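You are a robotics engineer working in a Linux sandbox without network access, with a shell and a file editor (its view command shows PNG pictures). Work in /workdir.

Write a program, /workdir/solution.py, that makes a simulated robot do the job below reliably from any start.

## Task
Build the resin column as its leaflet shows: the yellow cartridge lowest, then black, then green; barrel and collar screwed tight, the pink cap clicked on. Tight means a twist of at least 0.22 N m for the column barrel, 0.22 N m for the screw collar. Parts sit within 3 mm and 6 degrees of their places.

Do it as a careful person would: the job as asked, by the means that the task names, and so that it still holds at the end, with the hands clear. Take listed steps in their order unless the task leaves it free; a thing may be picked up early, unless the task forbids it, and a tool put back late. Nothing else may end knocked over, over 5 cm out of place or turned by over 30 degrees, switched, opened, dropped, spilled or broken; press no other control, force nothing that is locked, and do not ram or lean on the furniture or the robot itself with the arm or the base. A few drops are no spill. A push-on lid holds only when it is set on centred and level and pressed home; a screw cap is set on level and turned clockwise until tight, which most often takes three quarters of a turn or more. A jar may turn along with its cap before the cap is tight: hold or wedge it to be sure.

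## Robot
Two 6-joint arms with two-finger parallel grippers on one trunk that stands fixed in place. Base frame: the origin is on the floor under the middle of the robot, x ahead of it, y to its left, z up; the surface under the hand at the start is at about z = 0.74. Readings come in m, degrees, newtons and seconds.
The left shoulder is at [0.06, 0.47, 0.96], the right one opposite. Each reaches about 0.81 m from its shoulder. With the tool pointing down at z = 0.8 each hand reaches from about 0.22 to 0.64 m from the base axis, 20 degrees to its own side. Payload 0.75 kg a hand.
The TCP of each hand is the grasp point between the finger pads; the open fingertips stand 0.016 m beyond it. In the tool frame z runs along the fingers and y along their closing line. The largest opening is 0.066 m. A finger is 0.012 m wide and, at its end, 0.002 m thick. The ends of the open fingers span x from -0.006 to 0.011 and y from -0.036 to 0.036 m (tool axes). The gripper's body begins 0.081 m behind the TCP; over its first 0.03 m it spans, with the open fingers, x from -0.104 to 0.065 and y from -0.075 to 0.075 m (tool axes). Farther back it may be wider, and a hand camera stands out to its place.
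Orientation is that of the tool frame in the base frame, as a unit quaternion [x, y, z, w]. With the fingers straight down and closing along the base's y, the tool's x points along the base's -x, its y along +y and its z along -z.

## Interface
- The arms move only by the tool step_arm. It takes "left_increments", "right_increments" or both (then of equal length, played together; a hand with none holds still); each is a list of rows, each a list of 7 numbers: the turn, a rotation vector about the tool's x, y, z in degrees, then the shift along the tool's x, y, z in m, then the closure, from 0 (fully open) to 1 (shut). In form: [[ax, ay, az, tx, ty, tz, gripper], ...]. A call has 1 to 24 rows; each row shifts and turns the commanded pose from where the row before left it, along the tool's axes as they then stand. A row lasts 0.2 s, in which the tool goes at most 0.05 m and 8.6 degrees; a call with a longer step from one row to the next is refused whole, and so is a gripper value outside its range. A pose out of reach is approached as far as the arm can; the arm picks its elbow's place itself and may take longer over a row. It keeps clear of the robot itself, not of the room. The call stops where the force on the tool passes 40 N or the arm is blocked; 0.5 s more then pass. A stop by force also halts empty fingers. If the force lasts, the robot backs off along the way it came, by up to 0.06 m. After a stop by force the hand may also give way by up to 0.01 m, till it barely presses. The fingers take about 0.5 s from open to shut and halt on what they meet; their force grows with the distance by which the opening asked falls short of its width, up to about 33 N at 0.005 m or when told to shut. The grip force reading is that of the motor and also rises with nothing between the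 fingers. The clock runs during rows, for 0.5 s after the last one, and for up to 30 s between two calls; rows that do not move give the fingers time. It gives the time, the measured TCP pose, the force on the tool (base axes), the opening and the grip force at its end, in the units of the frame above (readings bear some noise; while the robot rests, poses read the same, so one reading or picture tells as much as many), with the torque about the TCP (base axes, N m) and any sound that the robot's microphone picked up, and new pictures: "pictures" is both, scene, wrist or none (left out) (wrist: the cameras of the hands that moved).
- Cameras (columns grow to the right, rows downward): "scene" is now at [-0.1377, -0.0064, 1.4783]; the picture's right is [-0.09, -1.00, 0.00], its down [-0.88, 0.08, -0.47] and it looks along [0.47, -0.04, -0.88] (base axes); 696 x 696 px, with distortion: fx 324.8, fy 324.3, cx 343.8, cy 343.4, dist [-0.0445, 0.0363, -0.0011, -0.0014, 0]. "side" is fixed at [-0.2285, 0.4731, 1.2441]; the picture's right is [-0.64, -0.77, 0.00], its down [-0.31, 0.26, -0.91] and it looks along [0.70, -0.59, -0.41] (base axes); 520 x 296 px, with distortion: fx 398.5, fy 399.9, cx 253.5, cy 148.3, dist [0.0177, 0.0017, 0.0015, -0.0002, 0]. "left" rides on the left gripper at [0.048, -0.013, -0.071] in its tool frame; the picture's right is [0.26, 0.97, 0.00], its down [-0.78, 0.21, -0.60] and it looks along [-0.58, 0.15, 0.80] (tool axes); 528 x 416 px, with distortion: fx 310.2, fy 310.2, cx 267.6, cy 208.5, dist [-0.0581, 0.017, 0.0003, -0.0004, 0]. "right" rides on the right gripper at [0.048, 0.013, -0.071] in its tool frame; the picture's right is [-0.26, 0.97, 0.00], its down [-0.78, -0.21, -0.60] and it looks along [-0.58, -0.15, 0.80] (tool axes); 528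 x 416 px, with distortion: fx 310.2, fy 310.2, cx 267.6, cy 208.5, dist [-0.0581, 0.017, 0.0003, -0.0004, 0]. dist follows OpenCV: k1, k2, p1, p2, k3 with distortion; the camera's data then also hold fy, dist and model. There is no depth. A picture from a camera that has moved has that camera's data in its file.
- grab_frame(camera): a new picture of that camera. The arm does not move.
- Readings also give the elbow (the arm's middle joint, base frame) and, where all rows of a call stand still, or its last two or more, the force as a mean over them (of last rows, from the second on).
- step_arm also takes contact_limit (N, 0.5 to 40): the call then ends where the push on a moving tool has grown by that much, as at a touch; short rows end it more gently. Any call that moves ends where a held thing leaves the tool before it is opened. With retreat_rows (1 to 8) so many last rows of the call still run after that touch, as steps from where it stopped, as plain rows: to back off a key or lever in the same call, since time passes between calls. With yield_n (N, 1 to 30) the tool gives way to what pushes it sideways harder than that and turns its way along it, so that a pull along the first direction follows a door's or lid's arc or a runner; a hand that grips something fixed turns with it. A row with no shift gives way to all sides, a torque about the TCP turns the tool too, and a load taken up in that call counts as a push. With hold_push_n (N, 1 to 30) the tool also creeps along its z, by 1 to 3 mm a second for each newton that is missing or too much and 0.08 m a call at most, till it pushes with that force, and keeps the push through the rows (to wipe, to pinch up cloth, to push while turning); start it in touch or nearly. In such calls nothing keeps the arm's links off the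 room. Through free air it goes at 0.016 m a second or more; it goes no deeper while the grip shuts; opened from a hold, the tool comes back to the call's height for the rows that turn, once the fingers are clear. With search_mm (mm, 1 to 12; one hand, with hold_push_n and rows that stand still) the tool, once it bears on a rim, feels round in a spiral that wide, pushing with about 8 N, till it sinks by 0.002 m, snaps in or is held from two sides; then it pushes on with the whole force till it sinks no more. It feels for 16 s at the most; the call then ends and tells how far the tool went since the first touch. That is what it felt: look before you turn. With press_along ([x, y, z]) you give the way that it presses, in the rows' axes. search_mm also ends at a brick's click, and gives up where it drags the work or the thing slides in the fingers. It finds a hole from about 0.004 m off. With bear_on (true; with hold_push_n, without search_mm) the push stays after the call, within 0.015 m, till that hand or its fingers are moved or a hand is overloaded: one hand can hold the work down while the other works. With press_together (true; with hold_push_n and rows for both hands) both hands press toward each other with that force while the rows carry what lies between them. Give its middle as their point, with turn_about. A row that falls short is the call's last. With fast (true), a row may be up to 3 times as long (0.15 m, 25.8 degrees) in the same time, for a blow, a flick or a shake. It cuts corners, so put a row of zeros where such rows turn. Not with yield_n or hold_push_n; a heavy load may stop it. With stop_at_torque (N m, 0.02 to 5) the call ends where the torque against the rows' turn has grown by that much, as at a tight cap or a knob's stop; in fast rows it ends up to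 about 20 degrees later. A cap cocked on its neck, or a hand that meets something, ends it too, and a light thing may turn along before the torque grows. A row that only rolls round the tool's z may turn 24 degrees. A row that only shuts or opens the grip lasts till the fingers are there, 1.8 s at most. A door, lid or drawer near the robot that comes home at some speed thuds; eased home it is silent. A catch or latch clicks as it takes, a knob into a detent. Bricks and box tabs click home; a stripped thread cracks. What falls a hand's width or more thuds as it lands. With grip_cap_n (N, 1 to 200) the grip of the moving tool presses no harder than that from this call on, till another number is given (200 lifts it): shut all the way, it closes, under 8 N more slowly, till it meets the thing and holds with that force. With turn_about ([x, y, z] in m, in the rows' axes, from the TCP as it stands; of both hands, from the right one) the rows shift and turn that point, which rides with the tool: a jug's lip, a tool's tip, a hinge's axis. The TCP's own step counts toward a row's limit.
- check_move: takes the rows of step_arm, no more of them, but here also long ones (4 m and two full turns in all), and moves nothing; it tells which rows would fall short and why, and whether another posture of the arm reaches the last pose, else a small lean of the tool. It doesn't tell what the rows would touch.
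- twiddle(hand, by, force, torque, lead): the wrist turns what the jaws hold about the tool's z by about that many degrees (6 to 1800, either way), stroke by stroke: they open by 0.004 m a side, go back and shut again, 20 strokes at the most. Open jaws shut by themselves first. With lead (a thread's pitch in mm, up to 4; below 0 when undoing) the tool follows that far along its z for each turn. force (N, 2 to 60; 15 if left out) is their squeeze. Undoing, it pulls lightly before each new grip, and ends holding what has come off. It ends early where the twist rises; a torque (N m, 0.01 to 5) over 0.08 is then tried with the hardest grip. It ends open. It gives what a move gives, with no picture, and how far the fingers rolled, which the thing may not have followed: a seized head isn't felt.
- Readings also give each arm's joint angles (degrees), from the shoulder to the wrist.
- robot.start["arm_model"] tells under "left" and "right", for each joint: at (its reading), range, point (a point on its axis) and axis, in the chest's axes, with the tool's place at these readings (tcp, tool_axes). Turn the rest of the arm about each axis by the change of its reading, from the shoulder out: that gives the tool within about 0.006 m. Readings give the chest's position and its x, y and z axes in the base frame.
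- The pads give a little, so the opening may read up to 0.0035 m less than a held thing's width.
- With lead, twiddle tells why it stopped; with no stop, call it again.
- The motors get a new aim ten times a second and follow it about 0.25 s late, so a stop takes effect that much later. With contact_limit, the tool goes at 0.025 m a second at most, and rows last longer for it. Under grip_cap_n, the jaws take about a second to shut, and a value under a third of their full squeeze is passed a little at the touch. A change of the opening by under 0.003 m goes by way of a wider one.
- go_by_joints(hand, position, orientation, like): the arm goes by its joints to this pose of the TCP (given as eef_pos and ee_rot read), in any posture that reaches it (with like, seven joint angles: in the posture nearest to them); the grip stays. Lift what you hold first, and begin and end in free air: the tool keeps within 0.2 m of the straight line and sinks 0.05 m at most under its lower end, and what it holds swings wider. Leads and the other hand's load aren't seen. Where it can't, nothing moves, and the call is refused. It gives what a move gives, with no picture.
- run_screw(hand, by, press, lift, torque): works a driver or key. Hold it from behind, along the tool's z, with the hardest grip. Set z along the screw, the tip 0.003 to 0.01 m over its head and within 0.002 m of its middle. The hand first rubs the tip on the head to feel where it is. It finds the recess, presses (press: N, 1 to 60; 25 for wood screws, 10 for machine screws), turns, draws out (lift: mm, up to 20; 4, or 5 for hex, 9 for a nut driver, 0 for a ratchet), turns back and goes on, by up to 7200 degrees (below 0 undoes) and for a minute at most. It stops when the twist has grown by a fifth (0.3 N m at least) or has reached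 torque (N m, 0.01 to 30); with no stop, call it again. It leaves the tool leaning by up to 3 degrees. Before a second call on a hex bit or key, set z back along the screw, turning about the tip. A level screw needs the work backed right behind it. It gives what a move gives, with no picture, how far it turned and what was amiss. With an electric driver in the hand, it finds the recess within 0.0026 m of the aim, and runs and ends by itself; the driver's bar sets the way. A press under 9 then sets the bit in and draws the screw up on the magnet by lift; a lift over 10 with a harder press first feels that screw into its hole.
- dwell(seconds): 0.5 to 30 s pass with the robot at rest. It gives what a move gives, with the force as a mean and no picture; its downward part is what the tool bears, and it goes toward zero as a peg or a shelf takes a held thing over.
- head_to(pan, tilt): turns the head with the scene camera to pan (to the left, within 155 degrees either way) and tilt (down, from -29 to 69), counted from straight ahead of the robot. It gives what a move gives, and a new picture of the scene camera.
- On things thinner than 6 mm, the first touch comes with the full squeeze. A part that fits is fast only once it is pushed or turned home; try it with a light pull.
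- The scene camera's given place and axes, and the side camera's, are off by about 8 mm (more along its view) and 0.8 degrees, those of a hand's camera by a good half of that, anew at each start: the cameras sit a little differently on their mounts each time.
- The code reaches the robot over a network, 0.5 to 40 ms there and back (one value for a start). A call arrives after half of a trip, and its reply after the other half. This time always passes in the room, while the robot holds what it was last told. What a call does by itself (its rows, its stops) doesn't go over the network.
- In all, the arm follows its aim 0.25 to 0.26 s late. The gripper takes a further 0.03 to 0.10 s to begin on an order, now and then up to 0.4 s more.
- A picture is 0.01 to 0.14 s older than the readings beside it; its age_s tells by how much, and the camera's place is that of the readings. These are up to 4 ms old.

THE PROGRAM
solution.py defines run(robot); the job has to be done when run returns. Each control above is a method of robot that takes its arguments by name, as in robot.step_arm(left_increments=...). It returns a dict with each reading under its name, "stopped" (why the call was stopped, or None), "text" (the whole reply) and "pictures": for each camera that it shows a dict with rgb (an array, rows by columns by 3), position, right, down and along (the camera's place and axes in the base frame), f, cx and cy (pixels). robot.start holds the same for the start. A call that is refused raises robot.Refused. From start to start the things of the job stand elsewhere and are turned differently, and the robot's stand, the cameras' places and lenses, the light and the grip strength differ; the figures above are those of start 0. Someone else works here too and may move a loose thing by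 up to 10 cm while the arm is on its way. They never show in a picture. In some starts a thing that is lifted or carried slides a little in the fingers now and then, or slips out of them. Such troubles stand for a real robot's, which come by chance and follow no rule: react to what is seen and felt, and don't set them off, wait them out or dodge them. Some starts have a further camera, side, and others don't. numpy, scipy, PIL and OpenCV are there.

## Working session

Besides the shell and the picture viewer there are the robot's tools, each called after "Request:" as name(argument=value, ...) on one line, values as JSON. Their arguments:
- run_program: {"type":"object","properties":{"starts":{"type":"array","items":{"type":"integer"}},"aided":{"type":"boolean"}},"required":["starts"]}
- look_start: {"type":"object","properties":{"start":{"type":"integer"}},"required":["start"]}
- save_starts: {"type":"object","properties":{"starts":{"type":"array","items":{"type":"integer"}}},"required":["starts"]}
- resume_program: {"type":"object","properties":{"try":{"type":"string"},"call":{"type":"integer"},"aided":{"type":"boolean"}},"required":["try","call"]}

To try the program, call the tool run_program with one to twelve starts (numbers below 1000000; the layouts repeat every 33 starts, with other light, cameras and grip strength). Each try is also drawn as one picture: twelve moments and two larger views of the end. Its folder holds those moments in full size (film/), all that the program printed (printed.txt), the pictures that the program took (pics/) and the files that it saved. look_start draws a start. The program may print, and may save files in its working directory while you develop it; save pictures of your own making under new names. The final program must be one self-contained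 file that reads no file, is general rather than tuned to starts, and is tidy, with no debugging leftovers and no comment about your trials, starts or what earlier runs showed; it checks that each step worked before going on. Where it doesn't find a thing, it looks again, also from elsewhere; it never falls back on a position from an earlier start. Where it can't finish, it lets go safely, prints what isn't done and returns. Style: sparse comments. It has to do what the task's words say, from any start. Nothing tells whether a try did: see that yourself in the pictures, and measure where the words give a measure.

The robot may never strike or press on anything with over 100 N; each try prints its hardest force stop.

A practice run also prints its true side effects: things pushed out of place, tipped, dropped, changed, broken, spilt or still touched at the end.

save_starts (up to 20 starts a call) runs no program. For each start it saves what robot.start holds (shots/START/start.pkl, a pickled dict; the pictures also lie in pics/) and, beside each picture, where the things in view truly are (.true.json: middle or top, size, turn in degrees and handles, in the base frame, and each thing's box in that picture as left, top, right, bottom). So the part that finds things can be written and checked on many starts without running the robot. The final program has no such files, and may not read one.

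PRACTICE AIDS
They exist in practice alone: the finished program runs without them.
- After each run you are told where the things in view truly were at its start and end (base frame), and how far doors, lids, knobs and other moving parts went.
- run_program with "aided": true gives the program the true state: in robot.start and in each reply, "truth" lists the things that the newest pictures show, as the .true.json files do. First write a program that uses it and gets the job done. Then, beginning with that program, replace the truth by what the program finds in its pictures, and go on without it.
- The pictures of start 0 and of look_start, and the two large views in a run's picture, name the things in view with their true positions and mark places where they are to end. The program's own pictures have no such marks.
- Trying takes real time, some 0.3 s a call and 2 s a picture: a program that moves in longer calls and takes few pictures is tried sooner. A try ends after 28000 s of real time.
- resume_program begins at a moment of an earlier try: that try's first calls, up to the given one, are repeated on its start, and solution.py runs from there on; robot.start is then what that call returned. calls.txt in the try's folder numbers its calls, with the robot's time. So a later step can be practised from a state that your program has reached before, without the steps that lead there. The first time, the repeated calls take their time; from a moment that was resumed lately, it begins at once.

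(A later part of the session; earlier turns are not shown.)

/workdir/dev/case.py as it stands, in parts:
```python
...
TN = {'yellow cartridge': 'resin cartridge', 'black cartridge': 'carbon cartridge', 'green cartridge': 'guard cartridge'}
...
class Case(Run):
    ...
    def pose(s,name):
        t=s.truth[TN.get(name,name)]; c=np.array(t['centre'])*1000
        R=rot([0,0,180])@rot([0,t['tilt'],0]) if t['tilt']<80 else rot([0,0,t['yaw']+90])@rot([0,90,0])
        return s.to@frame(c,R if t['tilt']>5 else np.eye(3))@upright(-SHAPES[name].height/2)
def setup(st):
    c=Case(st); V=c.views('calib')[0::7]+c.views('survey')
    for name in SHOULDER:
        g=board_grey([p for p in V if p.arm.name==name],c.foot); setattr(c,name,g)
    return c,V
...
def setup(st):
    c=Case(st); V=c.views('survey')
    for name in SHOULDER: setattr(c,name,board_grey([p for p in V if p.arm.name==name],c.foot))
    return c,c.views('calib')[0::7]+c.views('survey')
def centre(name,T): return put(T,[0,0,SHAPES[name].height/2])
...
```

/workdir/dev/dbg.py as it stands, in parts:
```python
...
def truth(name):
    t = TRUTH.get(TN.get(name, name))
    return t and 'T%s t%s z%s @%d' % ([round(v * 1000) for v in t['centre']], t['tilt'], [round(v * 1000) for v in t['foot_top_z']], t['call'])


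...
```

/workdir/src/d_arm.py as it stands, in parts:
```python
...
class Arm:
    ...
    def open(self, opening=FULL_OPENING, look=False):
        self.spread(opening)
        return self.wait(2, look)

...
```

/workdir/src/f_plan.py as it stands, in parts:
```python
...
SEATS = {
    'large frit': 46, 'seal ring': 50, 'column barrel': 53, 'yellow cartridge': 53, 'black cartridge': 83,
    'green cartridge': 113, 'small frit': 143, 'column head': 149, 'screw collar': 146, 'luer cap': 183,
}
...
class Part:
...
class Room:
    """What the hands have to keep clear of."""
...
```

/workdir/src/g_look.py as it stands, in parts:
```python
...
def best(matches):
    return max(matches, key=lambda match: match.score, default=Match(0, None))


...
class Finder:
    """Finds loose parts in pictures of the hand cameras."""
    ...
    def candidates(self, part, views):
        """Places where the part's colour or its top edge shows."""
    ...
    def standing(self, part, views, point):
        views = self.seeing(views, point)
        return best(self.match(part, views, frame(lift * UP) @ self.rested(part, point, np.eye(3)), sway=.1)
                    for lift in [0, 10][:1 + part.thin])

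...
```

```bash
cd /workdir; cat runs/020_start33/log.txt | cut -c1-200 | head -230
```

```text
[5 7]    REPLY None taken
[8 15] calib True [-0.    0.13  0.13 -3.37  0.29  0.39  1.45 -1.4   8.8   0.16  0.16  0.17]
[9 18] calib True [ 0.15  0.01  0.06 -3.66  1.01  1.66  1.46 -1.4   8.8   0.16  0.16  0.17]
[10 21] calib True [ 0.19  0.64 -0.39 -3.43  0.92  2.43  1.49 -1.25  8.76  0.29  0.12  0.15]
[12 27] calib True [ 0.19  0.55 -0.24 -3.38  0.92  2.3   1.53 -1.39  8.77  0.19  0.06  0.14]
[13 31] calib True [ 0.19  0.27  0.03 -3.34  0.92  2.4   1.52 -1.39  8.72  0.2   0.07  0.14]
[14 34] calib True [ 0.2   0.3   0.07 -3.31  0.79  2.55  1.58 -1.34  8.7   0.23  0.04  0.13]
[16 40] calib True [ 0.2   0.32  0.07 -3.33  0.79  2.51  1.53 -1.32  8.68  0.25  0.07  0.14]
[17 45] survey
[18 48] survey
[22 59] calib True [-1.53  0.22 -0.26  1.83 -1.6   1.38 -0.44  1.37  0.19  0.05  0.08 -0.04]
[23 62] calib True [-1.34  0.3  -0.32  1.64 -1.76  2.48 -0.49  1.36  0.21  0.05  0.11 -0.04]
[24 65] calib True [-1.39  0.26 -0.22  1.75 -2.    2.06 -0.44  1.56  0.16  0.19  0.08 -0.02]
[26 72] calib True [-1.39  0.31 -0.3   1.77 -1.97  2.12 -0.42  1.61  0.15  0.21  0.04 -0.03]
[27 76] calib True [-1.39  0.24 -0.26  1.78 -1.86  2.2  -0.44  1.54  0.1   0.17  0.06 -0.03]
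[28 80] calib True [-1.39  0.23 -0.29  1.76 -1.82  2.27 -0.48  1.55  0.1   0.18  0.07 -0.03]
[30 86] calib True [-1.38  0.23 -0.35  1.78 -1.77  2.31 -0.45  1.51  0.06  0.18  0.04 -0.04]
[31 91] survey
[32 93] survey
[32 93] foot [470.39 -35.58 747.64]
[32 93] plan large frit right Move(cost=np.float64(21.626909328323862), arm=None, tilt=20, azimuth=60, spot=False, turn=np.float64(46.62944004617701), sweep=0)
[34 102] seen large frit [371.91  80.18 757.05] [ 1.24  0.51 -0.59] 0.85 T[370, 85, 760] t0 z[758, 762] @34
[35 104] seen large frit [371.77  80.35 757.59] [-0.14  0.18  0.53] 0.77 T[370, 85, 760] t0 z[758, 762] @35
[45 117] at part 9 [-0.57  0.33  0.01 -0.58 -0.97 -0.5 ]
[47 121] in hand [-0.64 -0.16  0.47 -0.48  0.65 -0.  ] 0.7 38.1 T[369, 83, 782] t1 z[779, 784] @47
[48 124] in hand [-0.17 -0.2   0.17  0.32  0.35 -0.  ] 0.74 38.1 T[469, -31, 821] t1 z[818, 823] @48
[48 124] target [-0.18 -0.29  0.17 -0.01  0.01  0.14] 0.84
[49 126] in hand [-0.25  0.09  0.26 -0.01  0.25 -0.  ] 0.73 38.1 T[470, -31, 814] t1 z[811, 816] @49
[49 126] target [ 0.18 -0.32 -0.11 -0.02  0.01  0.39] 0.78
[58 136] hover 58.8 True 8 [ 0.41  0.19 59.    0.23  0.28]
[59 137] released T[469, -30, 796] t0 z[794, 798] @59
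[60 139] after T[469, -30, 796] t0 z[794, 798] @60 T[470, -30, 777] t0 z[748, 806] @60
[60 139] plan seal ring right Move(cost=np.float64(21.870693810605182), arm=None, tilt=10, azimuth=45, spot=False, turn=np.float64(46.62944004617701), sweep=0)
[61 142] seen seal ring [ 369.46 -149.88  756.82] [-0.64  0.46 -1.32] 0.75 T[370, -145, 760] t0 z[758, 761] @61
[62 144] seen seal ring [ 369.61 -149.77  756.31] [ 0.15  0.11 -0.51] 0.77 T[370, -145, 760] t0 z[758, 761] @62
[67 151] at part 4 [ 0.06 -0.    0.45  0.01 -0.   -0.04]
[69 155] in hand [ 0.22 -0.35  0.5  -0.51  0.04 -0.  ] 0.69 39.0 T[369, -147, 783] t1 z[781, 785] @69
[70 158] in hand [-0.12  0.03  0.01 -0.32  0.3  -0.  ] 0.65 39.0 T[468, -31, 825] t0 z[823, 827] @70
[70 158] target [ 0.31 -0.44  0.11  0.01 -0.    0.11] 0.85
[71 160] in hand [ 0.02  0.02  0.17 -0.27 -0.13 -0.  ] 0.65 39.0 T[470, -30, 815] t0 z[813, 816] @71
[71 160] target [ 0.32 -0.21  0.1   0.03  0.01  0.13] 0.78
[82 173] hover 58.8 False 10 [-1.01 -0.39 59.48  0.53  0.02]
[83 174] released T[469, -31, 800] t0 z[798, 802] @83
[84 176] after T[469, -31, 800] t0 z[798, 802] @84 T[470, -30, 777] t0 z[748, 807] @84
[84 176] plan column barrel left Move(cost=np.float64(96.49091740032979), arm=None, tilt=30, azimuth=-30, spot=False, turn=np.float64(-20.93338167813262), sweep=60)
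[86 186] seen column barrel [554.99 102.79 748.05] [ 1.27 -1.43  0.41] 0.66 T[553, 110, 802] t0 z[749, 855] @86
[87 187] seen column barrel [554.75 102.87 748.2 ] [-0.24  0.08  0.16] 0.65 T[553, 110, 802] t0 z[749, 855] @87
[92 194] at part 4 [ 0.48 -0.63  0.17  0.22  0.27  0.17]
[94 198] in hand [ 0.96  0.64  0.18  0.21 -0.56 -0.  ] 0.56 39.0 T[553, 110, 822] t1 z[769, 875] @94
[95 201] in hand [-0.03  0.22  0.04  0.23 -0.07  0.  ] 0.64 39.0 T[468, -29, 876] t1 z[822, 929] @95
[95 201] target [-0.15 -1.08  0.   -0.    0.01  0.07] 0.74
[96 203] in hand [-0.46  0.03  0.09  0.04  0.23 -0.  ] 0.66 39.0 T[469, -31, 862] t0 z[809, 916] @96
[96 203] target [-0.15 -1.21  0.03 -0.    0.01  0.1 ] 0.79
[100 208] hover 59 True 3 [-0.07 -0.76 59.39  0.23  0.31]
[102 211] stroke 30.0 -0.15 [-0.85  1.39 57.46  0.14 -0.2 ] [0.0, -0.24, -0.02] [-1.6, 1.0, 0.7] 39.0 T[470, -30, 858] t0 z[805, 911] @102 74.0 -90.0
[103 214] stroke 60.0 -0.35 [-0.56  1.7  56.84  0.07 -0.36] [-0.1, -0.12, 0.03] [-9.1, 8.7, -2.9] 39.0 T[470, -30, 858] t0 z[805, 911] @103 44.0 -90.0
[109 226] stroke 90.0 -0.09 [-0.55  0.6  56.45  0.08 -0.29] [-0.08, -0.22, 0.04] [-5.6, 5.7, -2.5] 39.4 T[470, -30, 858] t0 z[805, 911] @109 12.0 -90.0
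[110 229] stroke 120.0 -0.23 [-0.33  0.67 56.13 -0.16 -0.23] [-0.06, -0.15, 0.05] [-7.2, 7.7, -2.5] 39.4 T[470, -30, 858] t0 z[805, 911] @110 -18.0 -90.0
[114 239] stroke 150.0 -0.04 [-0.93  0.49 56.07 -0.03 -0.13] [-0.12, -0.27, 0.03] [-3.8, 3.5, -4.3] 39.5 T[470, -30, 858] t0 z[805, 911] @114 -48.0 -90.0
[115 242] stroke 180.0 -0.22 [-1.51  1.36 55.51  0.15 -0.56] [0.24, -0.07, 0.03] [1.0, -1.0, -0.5] 39.5 T[470, -30, 857] t0 z[804, 910] @115 -79.0 -90.0
[119 252] stroke 210.0 0.02 [-1.03  0.19 54.7   0.13 -0.25] [-0.02, -0.2, 0.02] [-4.4, 4.6, -5.2] 39.0 T[470, -29, 857] t0 z[804, 910] @119 -107.0 -90.0
[120 254] stroke 240.0 -0.45 [-1.34  0.83 54.5   0.03 -0.32] [0.09, 0.09, -0.1] [3.5, -2.7, 0.3] 39.0 T[470, -30, 857] t0 z[804, 910] @120 -138.0 -90.0
[126 266] stroke 270.0 -0.32 [-0.67  0.31 55.59 -0.1  -0.06] [-0.06, -0.34, 0.03] [-6.0, 6.4, -5.0] 39.2 T[470, -29, 857] t0 z[804, 910] @126 -169.0 -90.0
[127 269] stroke 300.0 -0.12 [-1.43  1.08 55.1   0.12 -0.34] [-0.09, -0.26, 0.08] [-10.0, 8.5, -6.5] 39.2 T[470, -29, 857] t0 z[804, 910] @127 161.0 -90.0
[134 282] stroke 330.0 -0.32 [-1.04  0.23 55.05  0.   -0.29] [-0.08, -0.3, 0.08] [-5.0, 4.4, -4.1] 39.5 T[470, -29, 857] t0 z[804, 910] @134 130.0 -90.0
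[135 285] stroke 360.0 -0.47 [-1.57  0.51 54.88  0.07 -0.4 ] [-0.18, -0.18, 0.1] [-10.2, 9.8, -4.9] 39.5 T[470, -30, 857] t0 z[804, 910] @135 100.0 -90.0
[139 295] stroke 390.0 -0.28 [-1.07  0.25 55.21  0.04 -0.23] [-0.13, -0.2, -0.05] [-7.1, 8.9, -5.3] 39.3 T[470, -29, 856] t0 z[803, 909] @139 69.0 -90.0
[140 298] stroke 420.0 -0.33 [-1.68  0.36 54.54  0.2  -0.29] [-0.02, 0.18, -0.06] [-5.3, 4.5, -3.2] 39.3 T[470, -29, 856] t0 z[803, 909] @140 40.0 -90.0
[143 306] stroke 450.0 -0.12 [-0.74  0.19 54.67  0.01 -0.04] [-0.06, -0.28, 0.03] [-5.0, 6.0, -0.1] 39.0 T[470, -29, 856] t0 z[803, 909] @143 9.0 -90.0
[144 309] stroke 480.0 -0.14 [-1.18  0.66 54.49  0.01 -0.23] [-0.01, -0.13, 0.05] [-4.6, 6.0, -1.8] 39.0 T[470, -30, 856] t0 z[803, 909] @144 -22.0 -90.0
[148 319] stroke 510.0 0.14 [-0.89  0.65 53.23  0.17 -0.33] [-0.15, -0.31, 0.04] [-5.3, 6.0, -5.0] 39.8 T[470, -29, 855] t0 z[802, 909] @148 -52.0 -90.0
[149 322] stroke 540.0 -0.33 [-1.37  1.17 53.18  0.18 -0.58] [-0.17, -0.19, 0.1] [-11.2, 9.6, -5.6] 39.8 T[470, -30, 855] t0 z[802, 908] @149 -83.0 -90.0
[155 334] stroke 570.0 -0.12 [-0.99  0.37 52.74  0.17 -0.26] [-0.1, -0.28, 0.07] [-5.8, 4.3, -0.5] 39.3 T[470, -30, 855] t0 z[802, 908] @155 -113.0 -90.0
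[156 336] stroke 600.0 -0.21 [-1.07  0.59 52.49 -0.07 -0.35] [-0.1, -0.26, 0.11] [-7.4, 7.1, -4.6] 39.3 T[470, -29, 855] t0 z[802, 908] @156 -143.0 -90.0
[160 346] stroke 630.0 0.16 [-1.5   0.88 53.28  0.29 -0.32] [-0.11, -0.29, 0.05] [-4.4, 4.9, -4.5] 39.0 T[470, -29, 855] t0 z[802, 908] @160 -173.0 -90.0
[161 349] stroke 660.0 -0.46 [-1.77  1.07 52.66  0.19 -0.35] [-0.02, -0.09, 0.0] [-6.6, 6.6, -3.8] 39.1 T[470, -29, 855] t0 z[802, 908] @161 156.0 -90.0
[166 360] stroke 690.0 0.02 [-1.12  0.72 53.27 -0.02 -0.29] [0.09, -0.16, 0.03] [-3.3, 4.5, -3.0] 39.3 T[470, -29, 855] t0 z[802, 908] @166 124.0 -90.0
[167 363] stroke 720.0 -0.29 [-1.6   1.28 53.03  0.09 -0.45] [-0.15, -0.23, 0.06] [-10.2, 10.3, -4.5] 39.3 T[470, -29, 855] t0 z[802, 908] @167 94.0 -90.0
[172 374] stroke 750.0 1.03 [-1.1  -1.12 52.24  0.3   0.48] [-0.08, 0.33, 0.11] [3.7, -3.2, 0.8] 39.6 T[470, -29, 854] t0 z[801, 907] @172 85.0 -90.0
[173 377] stroke 780.0 0.11 [-1.34 -0.51 50.32  0.2  -0.11] [-0.01, 0.22, -0.04] [1.5, -2.1, -1.6] 39.1 T[470, -29, 854] t0 z[801, 907] @173 84.0 -90.0
[177 387] stroke 810.0 0.81 [-1.22 -0.58 50.62  0.28  0.28] [-0.05, -0.16, 0.16] [-1.4, -0.5, -1.8] 39.4 T[470, -29, 854] t0 z[801, 907] @177 83.0 -91.0
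[180 390] twist 0.25 0.22 [-1.46  0.13 50.61  0.24  0.08] [-0.26, -0.22, 0.19] [-1.0, 0.5, 4.1] 38.9 T[470, -29, 854] t0 z[801, 907] @180 83.0 -91.0
[182 392] twist 0.35 0.32 [-1.4   0.33 50.5   0.23  0.05] [-0.11, 0.33, 0.11] [7.5, -7.6, 7.8] 38.9 T[470, -29, 854] t0 z[801, 907] @182 83.0 -91.0
[184 394] twist 0.4 0.46 [-1.13  0.35 50.52  0.09  0.03] [-0.07, 0.24, 0.23] [4.3, -3.2, 7.9] 38.9 T[470, -29, 854] t0 z[801, 907] @184 83.0 -91.0
[186 397] twist 0.4 0.62 [-0.79  0.21 50.53 -0.04  0.11] [-0.13, 0.28, 0.09] [6.1, -6.1, 8.1] 38.9 T[470, -29, 854] t0 z[801, 907] @186 83.0 -91.0
[189 401] stroke 840.0 0.15 [-2.49  1.2  50.3   0.59 -0.31] [-0.18, -0.15, 0.18] [-10.4, 9.8, -8.0] 39.4 T[470, -29, 855] t0 z[802, 908] @189 83.0 -91.0
[192 404] twist 0.25 0.48 [-1.91  1.89 50.11  0.18 -0.53] [-0.02, 0.37, -0.04] [6.6, -7.2, 10.4] 38.9 T[470, -29, 855] t0 z[802, 908] @192 83.0 -91.0
[194 407] twist 0.35 0.62 [-1.56  2.22 49.62  0.04 -0.52] [0.16, 0.37, 0.07] [7.4, -7.1, 10.4] 38.8 T[470, -29, 854] t0 z[801, 907] @194 83.0 -91.0
[196 409] twist 0.4 1.05 [-1.81  2.31 49.57  0.1  -0.53] [0.18, 0.35, 0.13] [8.2, -7.4, 10.4] 38.8 T[470, -29, 854] t0 z[801, 907] @196 83.0 -91.0
[198 411] twist 0.4 1.19 [-1.98  2.53 49.77  0.02 -0.65] [-0.39, 0.13, 0.3] [-2.1, 2.5, 5.0] 38.8 T[470, -29, 854] t0 z[801, 907] @198 82.0 -91.0
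[205 424] stroke 870.0 0.82 [-0.69 -1.18 51.24  0.23  0.41] [0.18, -0.07, 0.17] [-0.2, 0.7, -0.3] 39.4 T[470, -28, 854] t0 z[801, 907] @205 82.0 -91.0
[208 427] twist 0.25 0.28 [-1.38 -0.5  51.48  0.4   0.12] [-0.12, 0.0, 0.14] [-0.7, 0.6, 6.4] 39.1 T[470, -28, 854] t0 z[801, 907] @208 82.0 -91.0
[210 429] twist 0.35 0.43 [-1.33 -0.44 51.47  0.37  0.09] [-0.05, 0.34, 0.16] [4.9, -5.2, 8.6] 39.1 T[470, -28, 854] t0 z[801, 907] @210 82.0 -91.0
[212 432] twist 0.4 0.53 [-1.32 -0.37 51.57  0.37  0.06] [-0.27, 0.07, 0.21] [-0.4, 1.5, 5.1] 39.1 T[470, -28, 854] t0 z[801, 908] @212 82.0 -91.0
[214 434] twist 0.4 0.67 [-1.4  -0.26 51.46  0.34  0.03] [-0.18, 0.3, 0.13] [3.5, -4.4, 7.3] 39.1 T[470, -28, 854] t0 z[801, 907] @214 82.0 -91.0
[217 439] stroke 900.0 0.46 [-2.15 -1.14 51.73  0.37 -0.03] [-0.1, -0.06, 0.13] [-8.0, 6.7, -6.2] 39.2 T[470, -28, 855] t0 z[801, 908] @217 81.0 -91.0
[223 451] stroke 930.0 1.41 [ 1.77 -2.65 51.66  0.    0.78] [-0.17, -0.2, 0.22] [-0.4, 0.2, -3.2] 39.0 T[470, -28, 854] t0 z[801, 907] @223 81.0 -91.0
[226 454] twist 0.25 0.23 [ 1.49 -3.37 51.82 -0.11  0.76] [0.14, -0.11, 0.23] [0.8, -1.1, 7.4] 38.6 T[469, -29, 854] t0 z[801, 907] @226 80.0 -92.0
[228 457] twist 0.35 0.24 [ 1.36 -3.32 51.72 -0.11  0.76] [0.07, 0.27, 0.25] [4.9, -5.3, 9.4] 38.6 T[469, -29, 854] t0 z[801, 907] @228 80.0 -92.0
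[230 459] twist 0.4 0.37 [ 1.72 -3.25 51.64 -0.25  0.74] [0.1, 0.34, 0.15] [7.1, -7.4, 11.5] 38.6 T[469, -29, 854] t0 z[801, 907] @230 80.0 -92.0
[232 461] twist 0.4 0.47 [ 1.72 -3.18 51.73 -0.25  0.7 ] [-0.04, 0.25, 0.15] [3.8, -4.1, 9.0] 38.6 T[469, -29, 854] t0 z[801, 907] @232 79.0 -92.0
[235 466] stroke 960.0 -0.7 [ -6.51 -13.62  53.41   0.09   0.61] [-0.05, 0.08, 0.03] [3.1, -6.2, -1.0] 37.2 T[460, -30, 856] t2 z[802, 910] @235 69.0 -102.0
[239 476] stroke 990.0 -0.07 [-1.71 -4.03 51.43  0.22  0.16] [-0.1, -0.26, 0.11] [-1.9, -0.2, -0.3] 39.2 T[459, -34, 854] t0 z[801, 907] @239 69.0 -102.0
[240 479] stroke 1020.0 0.48 [-5.45 -3.24 50.46  0.84 -0.08] [0.05, 0.21, 0.06] [-2.1, -1.1, -3.6] 39.3 T[459, -34, 854] t0 z[801, 908] @240 69.0 -102.0
[244 489] stroke 1050.0 -0.98 [-10.51 -23.1   52.52  -0.05   1.06] [-0.2, -0.12, 0.13] [0.9, -8.3, -0.6] 37.7 T[440, -39, 855] t0 z[801, 908] @244 51.0 -120.0
[245 492] stroke 1080.0 -1.05 [-12.68 -24.27  58.45   0.3    1.  ] [-0.13, -0.12, 0.13] [-8.6, 2.9, -2.2] 32.2 T[439, -31, 859] t6 z[804, 915] @245 46.0 -125.0
[245 492] Traceback (most recent call last):
  File "solution.py", line 1144, in run
    job.install(part)
    ~~~~~~~~~~~^^^^^^
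  File "solution.py", line 1047, in install
    return self.assemble(part, move)
           ~~~~~~~~~~~~~^^^^^^^^^^^^
  File "solution.py", line 1016, in assemble
    self.screw(arm, move)
    ~~~~~~~~~~^^^^^^^^^^^
  File "solution.py", line 971, in screw
    raise Setback('the %s does not get tight' % part.name)
<run_path>.Setback: the column barrel does not get tight
```

View /workdir/start0/pics/000_scene.png

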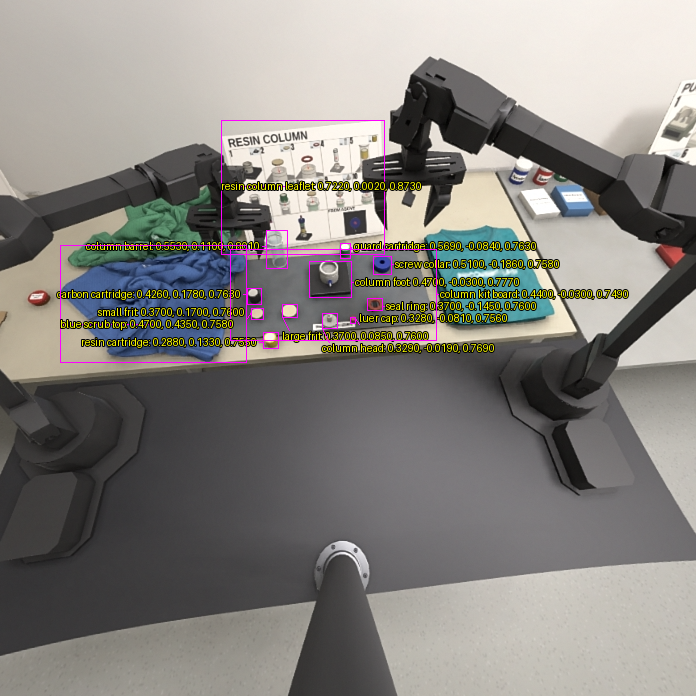

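```bash
cd /workdir; for s in 35 41 48; do echo == $s; wc -l runs/020_start$s/log.txt; done; grep -n -A200 "plan yellow" runs/020_start35/log.txt | cut -c1-190 | head -130
```

```text
== 35
239 runs/020_start35/log.txt
== 41
256 runs/020_start41/log.txt
== 48
228 runs/020_start48/log.txt
83:[129 303] plan yellow cartridge left Move(cost=np.float64(4.251621407826133), arm=None, tilt=10, azimuth=-45, spot=False, turn=np.float64(-35.3874908959167), sweep=0)
84-[130 306] seen yellow cartridge [348.09 131.48 745.36] [ 0.12  0.84 -0.34] 0.8 T[346, 126, 763] t0 z[748, 778] @130
85-[131 308] seen yellow cartridge [348.17 131.36 745.01] [ 0.07 -0.13 -0.35] 0.59 T[346, 126, 763] t0 z[748, 778] @131
86-[133 311] at part 1 [ 0.91 -0.63  0.38  0.22 -0.06  0.16]
87-[135 315] in hand [-0.9   0.22  1.21  0.13  0.39 -0.  ] 0.82 30.5 T[345, 126, 787] t0 z[771, 802] @135
88-[136 319] in hand [ 0.16  0.01 -0.26 -0.16  0.2   0.  ] 0.77 30.4 T[469, 173, 937] t0 z[922, 952] @136
89-[136 319] target [ 0.68 -0.28  0.14  0.01 -0.01 -0.  ] 0.59
90-[137 321] in hand [-0.02 -0.02 -0.   -0.04  0.05 -0.  ] 0.77 30.4 T[470, 172, 926] t0 z[911, 942] @137
91-[137 321] target [ 0.49 -0.19  0.18  0.   -0.01 -0.  ] 0.57
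92-[142 327] hover 160.5 True 4 [ -0.51   0.5  160.92   0.37  -0.03]
93-[143 328] stir 0 [ -0.71  -0.36 156.43   0.01  -0.02] [-0.6, 1.1, -1.9] T[469, 171, 920] t0 z[905, 935] @143
94-[144 330] sink 151.43 [ -0.07  -0.25 152.55   0.    -0.04] [0.4, -0.8, -0.8] T[469, 171, 916] t0 z[900, 931] @144
95-[145 332] sink 147.55 [  0.41  -0.26 148.57   0.    -0.04] [4.0, -1.8, 0.6] T[470, 171, 912] t0 z[896, 927] @145
96-[146 334] sink 144 [  0.52  -0.17 144.68  -0.11  -0.07] [0.8, -0.4, 0.7] T[470, 170, 908] t1 z[893, 923] @146
97-[147 335] released T[470, 171, 817] t0 z[801, 832] @147
98-[148 337] after T[470, 171, 817] t0 z[801, 832] @148 T[469, 171, 778] t0 z[748, 807] @148
99-[148 337] plan black cartridge left Move(cost=np.float64(3.3865524976935593), arm=None, tilt=10, azimuth=-60, spot=False, turn=np.float64(-35.3874908959167), sweep=0)
100-[149 341] seen black cartridge [277.64  66.93 736.95] [ 0.74  0.33 -0.75] 0.82 T[274, 62, 755] t0 z[740, 770] @149
101-[150 343] seen black cartridge [277.61  66.9  736.73] [-0.03 -0.03 -0.23] 0.76 T[274, 62, 755] t0 z[740, 770] @150
102-[151 345] at part 0 [-0.37  0.37  0.54 -0.09 -0.05  0.06]
103-[153 349] in hand [ 0.11  0.14  0.95 -0.19  0.19  0.  ] 0.77 30.8 T[273, 63, 778] t0 z[763, 793] @153
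104-[154 353] in hand [-0.   -0.08  0.01 -0.2   0.06 -0.  ] 0.73 30.8 T[467, 172, 936] t0 z[921, 951] @154
105-[154 353] target [ 0.13 -0.41  0.25 -0.01  0.01 -0.  ] 0.59
106-[155 355] in hand [-0.01  0.   -0.03 -0.05  0.07 -0.  ] 0.74 30.8 T[469, 172, 927] t0 z[912, 942] @155
107-[155 355] target [ 0.1  -0.41  0.39 -0.01  0.   -0.  ] 0.59
108-[162 363] hover 160.5 True 6 [ -0.77   0.27 159.94   0.62   0.07]
109-[163 365] stir 0 [  0.83   0.16 156.12  -0.16  -0.15] [6.6, -4.3, 0.9] T[470, 171, 920] t1 z[904, 935] @163
110-[164 367] sink 151.12 [  0.39  -0.29 151.35  -0.08  -0.01] [0.3, -0.1, -1.2] T[469, 170, 915] t0 z[900, 930] @164
111-[165 368] sink 146.35 [  1.13  -0.38 147.56  -0.19  -0.05] [3.3, -2.5, -0.8] T[469, 170, 911] t1 z[896, 926] @165
112-[166 370] sink 144 [  0.2   -0.15 144.87  -0.19  -0.05] [3.2, -3.2, 0.7] T[469, 171, 908] t1 z[893, 923] @166
113-[167 372] released T[469, 171, 847] t0 z[831, 862] @167
114-[168 374] after T[469, 171, 847] t0 z[831, 862] @168 T[469, 171, 778] t0 z[748, 807] @168
115-[168 374] plan green cartridge left Move(cost=np.float64(8.252440226254514), arm=None, tilt=10, azimuth=-60, spot=False, turn=np.float64(-35.3874908959167), sweep=0)
116-[169 377] seen green cartridge [369.62 191.09 745.73] [-0.49  1.12  0.03] 0.8 T[368, 185, 764] t0 z[749, 779] @169
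117-[170 379] seen green cartridge [369.6  191.19 746.07] [-0.02  0.1   0.34] 0.77 T[368, 185, 764] t0 z[749, 779] @170
118-[171 381] at part 0 [ 0.64  0.39  0.74 -0.07  0.16 -0.16]
119-[173 386] in hand [ 0.03  0.22  0.43  0.28  0.11 -0.  ] 0.74 30.4 T[368, 186, 788] t1 z[772, 803] @173
120-[174 389] in hand [-0.02 -0.19 -1.61 -0.35  0.19 -0.  ] 0.75 30.3 T[468, 173, 935] t0 z[920, 950] @174
121-[174 389] target [ 0.41 -0.54  0.16 -0.01 -0.   -0.  ] 0.58
122-[175 391] in hand [ 0.13  0.04 -0.22 -0.02  0.09 -0.  ] 0.76 30.3 T[470, 171, 927] t0 z[912, 942] @175
123-[175 391] target [ 0.38 -0.41  0.24 -0.02 -0.   -0.  ] 0.56
124-[181 398] hover 160.5 True 5 [ -0.81  -0.18 161.21   0.35  -0.06]
125-[182 400] stir 0 [  0.23  -0.06 154.54   0.29   0.16] [5.4, -4.4, -0.1] T[469, 171, 918] t0 z[903, 933] @182
126-[183 402] sink 149.54 [  0.42   0.26 149.65  -0.15   0.02] [-1.1, 0.8, 0.1] T[470, 171, 913] t1 z[898, 928] @183
127-[184 403] sink 144.65 [ -0.38   0.22 144.87  -0.01  -0.06] [2.0, -0.1, -0.6] T[469, 171, 908] t0 z[893, 923] @184
128-[185 405] sink 144 [ -0.25   0.09 143.58   0.1   -0.02] [0.7, -0.6, 0.9] T[469, 171, 907] t0 z[892, 922] @185
129-[186 406] released T[469, 171, 877] t0 z[861, 892] @186
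130-[187 408] after T[469, 171, 877] t0 z[861, 892] @187 T[469, 171, 778] t0 z[748, 807] @187
131-[187 408] plan small frit left Move(cost=np.float64(33.705011585595805), arm=None, tilt=10, azimuth=-105, spot=False, turn=np.float64(-35.3874908959167), sweep=0)
132-[188 414] seen small frit [365.13 374.65 755.51] [-3.27 -1.32 -1.19] 0.77 T[369, 370, 761] t0 z[759, 763] @188
133-[189 416] seen small frit [365.15 374.46 755.75] [ 0.03 -0.18  0.24] 0.77 T[369, 370, 761] t0 z[759, 763] @189
134-[193 422] at part 3 [-0.24  0.36  0.36 -0.18 -0.2   0.7 ]
135-[195 426] in hand [0.92 0.19 0.49 0.71 0.14 0.  ] 0.58 30.5 T[369, 369, 787] t3 z[784, 790] @195
136-[196 430] in hand [-0.06  0.21  0.05  0.83  0.62 -0.  ] 0.64 30.5 T[467, 172, 925] t2 z[922, 927] @196
137-[196 430] target [ 0.34 -0.19  0.28 -0.01 -0.01 -0.  ] 0.61
138-[197 432] in hand [-0.06  0.08  0.06  0.32  0.25  0.  ] 0.62 30.5 T[470, 171, 915] t1 z[913, 918] @197
139-[197 432] target [ 0.23 -0.1   0.54 -0.01 -0.02  0.  ] 0.6
140-[207 444] hover 159.8 True 9 [  0.45   0.07 160.24  -0.02  -0.75]
141-[208 446] released T[470, 171, 894] t0 z[891, 896] @208
142-[209 448] after T[470, 171, 894] t0 z[891, 896] @209 T[469, 171, 778] t0 z[748, 807] @209
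143-[209 448] plan column head left Move(cost=np.float64(4.230852387010861), arm=None, tilt=10, azimuth=-30, spot=False, turn=np.float64(-35.3874908959167), sweep=0)
144-[210 451] seen column head [536.11 276.86 746.57] [-0.76  0.45  0.37] 0.69 T[536, 269, 770] t0 z[749, 791] @210
145-[211 453] seen column head [536.36 276.91 746.86] [0.24 0.05 0.29] 0.61 T[536, 269, 770] t0 z[749, 791] @211
146-[212 455] at part 0 [ 0.91  0.02 -0.27 -0.02  0.22  0.12]
147-[214 459] in hand [ 0.1   0.21  0.09  0.1  -0.5  -0.  ] 0.71 11.6 T[536, 270, 791] t0 z[770, 812] @214
148-[215 463] in hand [ 0.19 -0.18 -0.02 -0.22 -0.3  -0.  ] 0.72 11.6 T[469, 171, 941] t1 z[919, 962] @215
149-[215 463] target [ 0.63 -0.42  0.26 -0.01 -0.01  0.  ] 0.6
150-[216 465] in hand [-0.03 -0.01 -0.02 -0.05  0.06 -0.  ] 0.73 11.6 T[469, 170, 933] t1 z[911, 954] @216
151-[216 465] target [ 0.7  -0.31  0.31 -0.   -0.02  0.  ] 0.57
152-[218 468] hover 160.5 True 1 [  0.49  -0.07 160.17  -0.18  -0.06]
153-[219 469] stir 0 [ -0.94  -0.13 155.21   0.29  -0.01] [2.6, -2.3, -0.7] T[469, 171, 924] t1 z[903, 946] @219
154-[220 471] sink 150.21 [  0.41  -0.15 150.62   0.04   0.03] [-1.1, 0.6, -1.5] T[470, 171, 920] t1 z[898, 941] @220
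155-[221 473] sink 149 [ -0.25  -0.11 149.42   0.04   0.03] [-0.3, 0.7, -0.5] T[469, 171, 918] t1 z[897, 940] @221
156-[222 474] released T[469, 171, 918] t0 z[897, 939] @222
157-[223 476] after T[469, 171, 918] t0 z[897, 939] @223 T[469, 171, 777] t0 z[748, 806] @223
158-[223 476] plan screw collar left Move(cost=np.float64(60.86411190188768), arm=None, tilt=30, azimuth=-45, spot=False, turn=np.float64(24.6125091040833), sweep=110)
159-[224 480] seen screw collar [535.69  -0.59 746.2 ] [1.78 0.08 0.5 ] 0.74 T[530, -7, 758] t0 z[748, 768] @224
160-[225 481] seen screw collar [535.53  -0.29 746.4 ] [-0.16  0.3   0.2 ] 0.72 T[530, -7, 758] t0 z[748, 768] @225
161-[226 484] at part 0 [-0.32 -0.35 -0.99 -0.07  0.08 -0.26]
162-[228 487] in hand [-0.16  0.11  0.3   0.17 -0.21 -0.  ] 0.77 50.1 T[529, -6, 778] t0 z[768, 788] @228
163-[229 493] in hand [-0.06 -0.02  0.08  0.07 -0.38  0.  ] 0.71 49.6 T[469, 170, 958] t1 z[948, 969] @229
164-[229 493] target [ 0.11  0.15  0.01  0.    0.   -0.  ] 0.53
165-[230 495] in hand [-0.06 -0.02  0.03 -0.09 -0.06 -0.  ] 0.71 49.6 T[468, 169, 939] t0 z[928, 949] @230
166-[230 495] target [ 0.03  0.14 -0.01  0.   -0.   -0.  ] 0.52
167-[235 501] hover 168.5 True 4 [  0.02   0.19 168.34   0.85   0.32]
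168-[236 503] stir 0 [ -0.48  -0.03 162.08   0.49  -0.14] [4.1, -4.6, -0.3] T[469, 171, 919] t0 z[909, 929] @236
169-[242 510] hover 163.5 True 5 [ -0.11  -0.66 162.96   0.55   0.62]
170-[243 512] stir 0 [ -2.09   0.98 159.59   0.14  -0.21] [-2.3, 2.0, -1.1] T[467, 171, 917] t3 z[905, 929] @243
171-[244 516] stir 1 [ -1.23  -0.16 158.9    0.27  -0.12] [-0.1, -0.2, -0.9] T[468, 170, 916] t3 z[905, 928] @244
172-[245 517] sink 153.9 [ -0.38  -0.04 154.12   0.2    0.07] [-0.3, 0.0, -1.3] T[469, 171, 912] t4 z[900, 924] @245
173-[246 519] sink 149.12 [ -0.07  -0.07 152.63   0.2    0.07] [-2.1, 2.0, 3.1] T[469, 171, 910] t3 z[899, 922] @246
174-[248 523] stroke 36.67 0.08 [ -0.06  -0.2  151.4   -0.02   0.12] [-0.03, -0.08, -0.03] [-0.6, 1.0, 0.8] 49.9 T[469, 171, 909] t0 z[899, 919] @248 -180.0 -90.0
175-[249 526] stroke 73.33 -0.19 [  0.14   0.25 150.93  -0.16  -0.01] [0.07, -0.15, 0.04] [-3.8, 1.7, 1.0] 49.9 T[470, 171, 909] t0 z[899, 919] @249 143.0 -90.0
176-[250 528] stroke 110.0 0.29 [ -0.65   0.18 150.69  -0.11   0.04] [0.08, -0.11, 0.09] [-1.1, -1.0, -2.1] 49.9 T[469, 171, 909] t0 z[899, 919] @250 107.0 -90.0
177-[254 540] stroke 146.67 0.7 [ -0.99   0.23 148.93   0.11  -0.09] [-0.03, -0.01, 0.03] [-0.5, 1.0, 0.7] 49.8 T[470, 171, 908] t0 z[898, 918] @254 70.0 -90.0
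178-[255 543] stroke 183.33 -0.2 [ -0.48   0.85 148.78  -0.    -0.23] [0.17, 0.09, -0.03] [-0.2, 0.9, 0.8] 49.8 T[470, 171, 908] t0 z[898, 918] @255 32.0 -90.0
179-[256 545] stroke 220.0 0.07 [ -0.56   0.95 148.25  -0.03  -0.19] [-0.01, -0.28, 0.12] [-2.1, -0.1, 0.1] 49.8 T[469, 171, 908] t0 z[898, 918] @256 -4.0 -90.0
180-[260 557] stroke 256.67 0.2 [ -0.72  -0.05 148.34   0.16  -0.03] [0.23, 0.02, 0.05] [0.2, -1.7, 1.1] 50.3 T[470, 172, 908] t0 z[898, 918] @260 -41.0 -90.0
181-[261 560] stroke 293.33 -0.32 [ -0.66   1.02 148.17  -0.11  -0.37] [-0.13, -0.18, 0.03] [-2.3, 1.0, 0.3] 50.3 T[470, 172, 908] t0 z[898, 918] @261 -79.0 -90.0
182-[262 562] stroke 330.0 -0.09 [ -1.     1.25 147.64  -0.12  -0.31] [0.03, -0.19, 0.11] [-3.7, 1.6, -0.4] 50.3 T[469, 172, 907] t0 z[897, 918] @262 -115.0 -90.0
183-[266 574] stroke 366.67 -0.29 [ -0.7    0.36 147.72   0.23  -0.1 ] [0.11, -0.2, -0.02] [-1.6, 1.3, 0.3] 50.2 T[469, 172, 907] t0 z[897, 917] @266 -153.0 -90.0
184-[267 576] stroke 403.33 -0.38 [ -0.4    0.83 147.27   0.05  -0.3 ] [0.09, -0.23, 0.03] [-0.5, 0.3, -0.1] 50.1 T[470, 172, 907] t0 z[897, 917] @267 169.0 -90.0
185-[268 579] stroke 440.0 -0.02 [ -0.82   1.05 146.64  -0.05  -0.14] [0.02, -0.01, 0.03] [-2.5, 1.5, 0.0] 50.1 T[470, 172, 907] t0 z[897, 917] @268 132.0 -90.0
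186-[272 591] stroke 476.67 0.54 [ -0.63   0.2  146.9    0.18  -0.05] [0.17, 0.17, 0.13] [0.9, 0.3, 2.9] 50.4 T[470, 172, 907] t0 z[897, 917] @272 96.0 -90.0
187-[273 593] stroke 513.33 -0.45 [ -0.11   0.93 146.76  -0.04  -0.32] [0.07, -0.25, -0.01] [-1.9, 1.9, 0.1] 50.4 T[470, 172, 906] t0 z[896, 916] @273 58.0 -90.0
188-[274 596] stroke 550.0 -0.01 [ -0.4    1.59 146.21  -0.14  -0.07] [0.01, -0.23, 0.13] [-1.9, 1.0, -0.8] 50.4 T[469, 172, 906] t0 z[896, 916] @274 21.0 -90.0
189-[278 608] stroke 586.67 -0.02 [ -0.85   0.59 146.59   0.26  -0.1 ] [0.24, 0.04, 0.13] [-2.1, 0.9, 3.8] 50.4 T[469, 172, 906] t0 z[896, 916] @278 -16.0 -90.0
190-[279 610] stroke 623.33 -0.42 [ -0.68   1.17 146.54  -0.04  -0.19] [-0.06, -0.28, 0.13] [-2.8, 1.8, 0.3] 50.4 T[470, 172, 906] t0 z[896, 916] @279 -54.0 -90.0
191-[280 613] stroke 660.0 -0.14 [ -0.73   1.62 145.89  -0.13  -0.21] [-0.03, -0.28, 0.12] [-5.0, 0.9, 0.0] 50.4 T[470, 172, 906] t0 z[896, 916] @280 -90.0 -90.0
192-[284 624] stroke 696.67 -0.05 [ -1.16   0.53 146.09   0.15  -0.08] [0.16, 0.19, 0.03] [-1.3, 0.3, 1.7] 50.6 T[470, 172, 906] t0 z[896, 916] @284 -129.0 -90.0
193-[285 627] stroke 733.33 0.24 [ -0.69   0.52 144.45   0.23  -0.21] [-0.08, -0.21, 0.08] [-0.9, 0.8, 0.5] 50.4 T[469, 172, 905] t0 z[895, 915] @285 -155.0 -90.0
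194-[286 630] stroke 770.0 0.59 [ -1.05   1.86 142.01   0.43  -0.85] [0.01, -0.12, 0.21] [-2.1, 1.3, -4.6] 50.1 T[469, 172, 905] t0 z[895, 915] @286 -156.0 -90.0
195-[289 633] twist 0.25 0.24 [ -1.05   2.06 141.9    0.3   -0.99] [0.01, 0.47, -0.08] [3.9, -1.8, 7.8] 50.0 T[469, 172, 905] t0 z[895, 915] @289 -156.0 -90.0
196-[291 635] twist 0.35 0.32 [ -1.14   2.1  141.9    0.28  -1.  ] [-0.05, 0.29, 0.25] [1.2, -1.2, 7.4] 50.0 T[469, 172, 905] t0 z[895, 915] @291 -156.0 -90.0
197-[293 638] twist 0.4 0.35 [ -0.89   1.99 141.8    0.12  -0.91] [-0.05, 0.56, 0.07] [4.5, -1.6, 8.7] 50.0 T[469, 172, 905] t0 z[895, 915] @293 -156.0 -90.0
198-[295 640] twist 0.4 0.51 [ -0.88   1.99 141.7    0.08  -0.9 ] [-0.01, 0.57, 0.1] [5.0, -1.4, 8.7] 50.0 T[469, 172, 905] t0 z[895, 915] @295 -156.0 -90.0
199-[301 653] stroke 806.67 0.65 [ -0.32  -2.09 144.09   0.43   0.38] [0.18, 0.03, 0.21] [6.6, -5.9, 0.0] 50.4 T[468, 171, 905] t0 z[895, 915] @301 -160.0 -92.0
200-[304 656] twist 0.25 -0.0 [ -0.27  -2.1  143.8    0.3    0.43] [-0.14, 0.13, 0.13] [4.4, -3.8, 5.7] 49.2 T[468, 171, 905] t0 z[895, 915] @304 -160.0 -92.0
201-[306 659] twist 0.35 0.11 [ -0.31  -2.08 143.79   0.38   0.35] [-0.2, 0.06, 0.18] [4.3, -3.6, 7.1] 49.2 T[468, 171, 905] t0 z[895, 915] @306 -160.0 -92.0
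202-[308 661] twist 0.4 0.36 [ -0.34  -2.11 143.8    0.41   0.39] [-0.31, 0.05, 0.12] [4.3, -1.7, 6.4] 49.2 T[468, 171, 905] t0 z[895, 915] @308 -160.0 -92.0
203-[310 663] twist 0.4 0.58 [ -0.34  -2.09 143.7    0.38   0.34] [-0.08, 0.11, 0.24] [4.9, -2.9, 7.4] 49.2 T[468, 171, 905] t0 z[895, 915] @310 -161.0 -92.0
204-[313 668] stroke 843.33 0.22 [-11.04  -6.98 145.27   1.11   0.4 ] [-0.22, -0.01, 0.25] [-0.9, -5.1, 0.6] 49.2 T[457, 169, 906] t1 z[896, 917] @313 -175.0 -105.0
205-[316 671] twist 0.25 2.42 [-16.58  -9.71 143.73  -0.03  -0.09] [0.16, -0.1, 0.07] [3.6, -4.3, 2.7] 48.5 T[453, 165, 905] t0 z[895, 915] @316 -178.0 -107.0
206-[318 674] twist 0.35 2.79 [-16.95  -9.9  143.72  -0.22  -0.17] [-0.15, 0.03, 0.22] [1.6, -1.1, 3.9] 48.5 T[453, 164, 905] t0 z[895, 915] @318 -178.0 -108.0
207-[320 676] twist 0.4 3.14 [-17.07  -9.94 143.72  -0.31  -0.2 ] [-0.21, 0.01, 0.2] [2.4, -1.8, 3.7] 48.5 T[453, 164, 905] t0 z[895, 915] @320 -178.0 -108.0
208-[322 678] twist 0.4 3.25 [-16.94 -10.07 143.62  -0.5   -0.18] [-0.15, 0.55, 0.09] [5.6, -3.4, 7.1] 48.5 T[453, 164, 905] t0 z[895, 915] @322 -179.0 -108.0
209-[325 683] stroke 880.0 -1.09 [-20.85  -9.63 145.14   1.17  -0.12] [-0.06, 0.16, 0.18] [-3.6, -4.0, -0.9] 45.6 T[455, 173, 908] t3 z[896, 920] @325 -179.0 -108.0
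210-[328 686] twist 0.25 2.65 [-28.85 -12.87 143.09   0.06  -0.03] [0.18, 0.03, -0.11] [3.7, -7.8, 2.0] 44.8 T[450, 167, 906] t1 z[896, 917] @328 178.0 -110.0
211-[330 688] twist 0.35 4.12 [-33.22 -14.5  142.07  -0.48  -0.07] [0.05, 0.46, -0.05] [3.2, -4.3, 5.8] 44.8 T[447, 164, 905] t0 z[895, 916] @330 177.0 -112.0
212-[332 691] twist 0.4 4.06 [-33.06 -14.64 141.85  -0.73  -0.04] [0.05, 0.7, -0.02] [6.0, -3.4, 7.9] 44.8 T[448, 164, 905] t0 z[895, 916] @332 177.0 -112.0
```

```bash
cd /workdir; cat runs/020_start35/printed.txt; tail -5 runs/020_start35/calls.txt | cut -c1-300; cat dev/tq.py; ls runs/020_start35; cat summ.py | head -30
```

```text
Stopped('stopped in row 9 (left hand): the held thing left the tool; the commanded pose is now the measured one')
336 694.8 s step_arm
337 700.1 s step_arm
338 701.5 s step_arm
339 703.8 s step_arm
340 706.0 s step_arm
exec(open('/workdir/dev/pics.py').read())
import re
def vecs(l): return [np.array([float(x) for x in re.split(r'[ ,]+',v.strip())]) for v in re.findall(r'\[([-0-9., e]+)\]',l)]
rows=[]
for name in sys.argv[1:]:
    R=Run(name); P={p['call']:p for p in R.D['pics']}; prev=None
    for l in R.log:
        if ' stroke ' not in l and ' twist ' not in l: continue
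        c=int(l[1:].split()[0]); p=P[c]; v=vecs(l); M,F=v[2],v[3]
        arm=Arm.__new__(Arm); arm.name=p['arm']; arm.errors=np.zeros(12)
        J=arm.jacobian(p['q'],[0,0,0]); tau=np.degrees(J[:3]).T@F/1000+J[3:].T@M
        kind=l.split()[2]; val=float(l.split()[3]); rate=np.linalg.solve(arm.jacobian(p['q'],[3,0,13]),[0,0,0,0,0,1])
        if kind=='twist' and prev is not None and prev[0]=='twist':
            lead=arm.strain(prev[1],[0,0,TIP],8,val); d=prev[1]+lead-p['q']; rows.append(np.r_[d,tau])
        if kind=='twist' or val>600 or 300<val<400:
            if prev is None or (kind=='stroke' and val<830) or (kind=='twist' and last<830): print(name[-2:],kind,val,'tilt %.0f'%(180-tilt_of(arm.pose if 0 else forward(arm.name,p['q']))),'tau',tau,'rate',rate,'Mz',M[2],l.split()[-2:])
        if kind=='stroke': last=val
        prev=(kind,p['q'])
rows=np.array(rows)
for j in range(6):
    A=np.c_[np.radians(rows[:,j]),np.ones(len(rows))]; k=np.linalg.lstsq(A,-rows[:,6+j],rcond=None)[0]
    print(j,k,'through0',np.linalg.lstsq(A[:,:1],-rows[:,6+j],rcond=None)[0],(A@k+rows[:,6+j]).std(),rows[:,j].mean(),rows[:,j].std())
calls.txt
data.pkl
film.png
log.txt
printed.txt
solution.py
import json,pickle,sys
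import numpy as np
names=['resin cartridge','carbon cartridge','guard cartridge','column head','column barrel','screw collar','luer cap']
for s in range(33):
    T={}
    for c in ['scene','side','left','right']:
        try: t=json.load(open(f'shots/{s}/pics/000_{c}.true.json'))
        except: continue
        for th in t['things']: T[th['name']]=th
    f=np.array(T['column foot']['centre'])
    out='%2d foot %.3f %.3f y%d|'%(s,f[0],f[1],T['column foot']['yaw'])
    for n in names:
        if n not in T: out+=' %s ----'%n.split()[0][:3]; continue
        c=np.array(T[n]['centre'])
        out+=' %s %4d %4d %3d t%d|'%(n.split()[-1 if 'column' in n else 0][:3],(c[0]-f[0])*1000,(c[1]-f[1])*1000,T[n]['foot_top_z'][1]*1000,T[n]['tilt'])
    print(out, [k for k in T if k not in names+['large frit','small frit','seal ring','column foot','column kit board','resin column leaflet','folded scrub top','blue scrub top']])
```

```bash
cd /workdir; cp -r src dev/src_022; cat > dev/s1.py <<'E'
exec(open('/workdir/dev/case.py').read())
ORDER=['seal ring','screw collar','yellow cartridge','green cartridge','luer cap','black cartridge','large frit','small frit','column barrel','column head']
for st in map(int,sys.argv[1:]):
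    c,V=setup(st); parts=[Part(n) for n in SEATS]; room=Room(parts,c.foot); F=Finder(room); out=[]; t0=time.time()
    for n in ORDER:
        p=next(q for q in parts if q.name==n); tc=centre(n,c.pose(n)); odd=c.truth[TN.get(n,n)]['tilt']>5
        ms=[F.standing(p,V,pt) for pts in F.candidates(p,V) for pt in pts]
        near=lambda m: m.pose is not None and np.linalg.norm((centre(n,m.pose)-tc)[:2])<15
        a=best(m for m in ms if near(m)); b=best(m for m in ms if not near(m))
        out.append('%s%s %.2f/%.2f'%(n.split()[n.startswith(('col','scr','lu'))][:3],'*'*odd,a.score,b.score))
        if a.score>.45: p.pose=a.pose
    print(st,' '.join(out),'%.0fs'%(time.time()-t0),flush=True)
E
(python dev/s1.py 4 7 11 12 13 17 > /tmp/o1 &) ; python dev/s1.py 20 22 23 25 28 30 > /tmp/o2; sleep 5; cat /tmp/o1 /tmp/o2
```

```text
4 sea 0.71/0.04 col 0.68/0.07 yel* 0.18/0.04 gre 0.50/0.05 cap 0.49/0.06 bla* 0.07/0.06 lar 0.74/0.38 sma 0.84/0.12 bar 0.18/0.04 hea 0.50/0.16 10s
7 sea 0.66/0.03 col* 0.46/0.08 yel 0.61/0.16 gre 0.50/0.16 cap 0.40/0.11 bla 0.46/0.15 lar 0.71/0.31 sma 0.72/0.09 bar 0.41/0.07 hea 0.32/0.08 10s
11 sea 0.75/0.04 col 0.69/0.06 yel 0.57/0.09 gre 0.09/0.11 cap* 0.24/0.06 bla 0.51/0.09 lar 0.80/0.33 sma 0.78/0.08 bar 0.40/0.05 hea 0.58/0.19 9s
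12 sea 0.73/0.03 col 0.69/0.06 yel 0.64/0.06 gre 0.42/0.11 cap 0.47/0.03 bla 0.63/0.03 lar 0.66/0.37 sma 0.68/0.05 bar 0.30/0.07 hea* 0.28/0.11 9s
13 sea 0.72/0.04 col 0.66/0.09 yel 0.62/0.08 gre 0.49/0.12 cap* 0.23/0.08 bla 0.59/0.05 lar 0.75/0.36 sma 0.76/0.19 bar 0.24/0.06 hea 0.30/0.06 9s
17 sea 0.68/0.04 col 0.59/0.07 yel 0.63/0.05 gre 0.58/0.03 cap 0.48/0.05 bla* 0.08/0.02 lar 0.80/0.37 sma 0.76/0.12 bar 0.42/0.08 hea 0.54/0.06 10s
20 sea 0.46/0.04 col 0.44/0.07 yel 0.41/0.04 gre 0.32/0.10 cap* 0.24/0.09 bla 0.51/0.06 lar 0.53/0.36 sma 0.54/0.09 bar 0.15/0.09 hea 0.39/0.13 11s
22 sea 0.73/0.04 col 0.74/0.07 yel 0.64/0.06 gre* 0.05/0.11 cap 0.42/0.07 bla 0.54/0.06 lar 0.77/0.39 sma 0.76/0.12 bar 0.33/0.06 hea 0.58/0.06 10s
23 sea 0.70/0.04 col 0.69/0.05 yel 0.63/0.05 gre 0.63/0.02 cap 0.49/0.04 bla* 0.08/0.01 lar 0.73/0.36 sma 0.72/0.10 bar 0.33/0.09 hea* 0.00/0.07 10s
25 sea 0.73/0.04 col* 0.43/0.06 yel 0.52/0.11 gre 0.39/0.11 cap 0.45/0.07 bla 0.38/0.10 lar 0.63/0.35 sma 0.72/0.05 bar 0.37/0.05 hea 0.59/0.10 8s
28 sea 0.61/0.03 col 0.58/0.06 yel 0.43/0.10 gre 0.40/0.08 cap* 0.31/0.10 bla 0.40/0.14 lar 0.52/0.38 sma 0.58/0.09 bar 0.25/0.05 hea* 0.22/0.19 9s
30 sea 0.65/0.03 col 0.68/0.10 yel 0.68/0.17 gre* 0.07/0.20 cap 0.43/0.06 bla 0.54/0.04 lar 0.72/0.36 sma 0.72/0.10 bar 0.33/0.08 hea* 0.22/0.07 10s
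```

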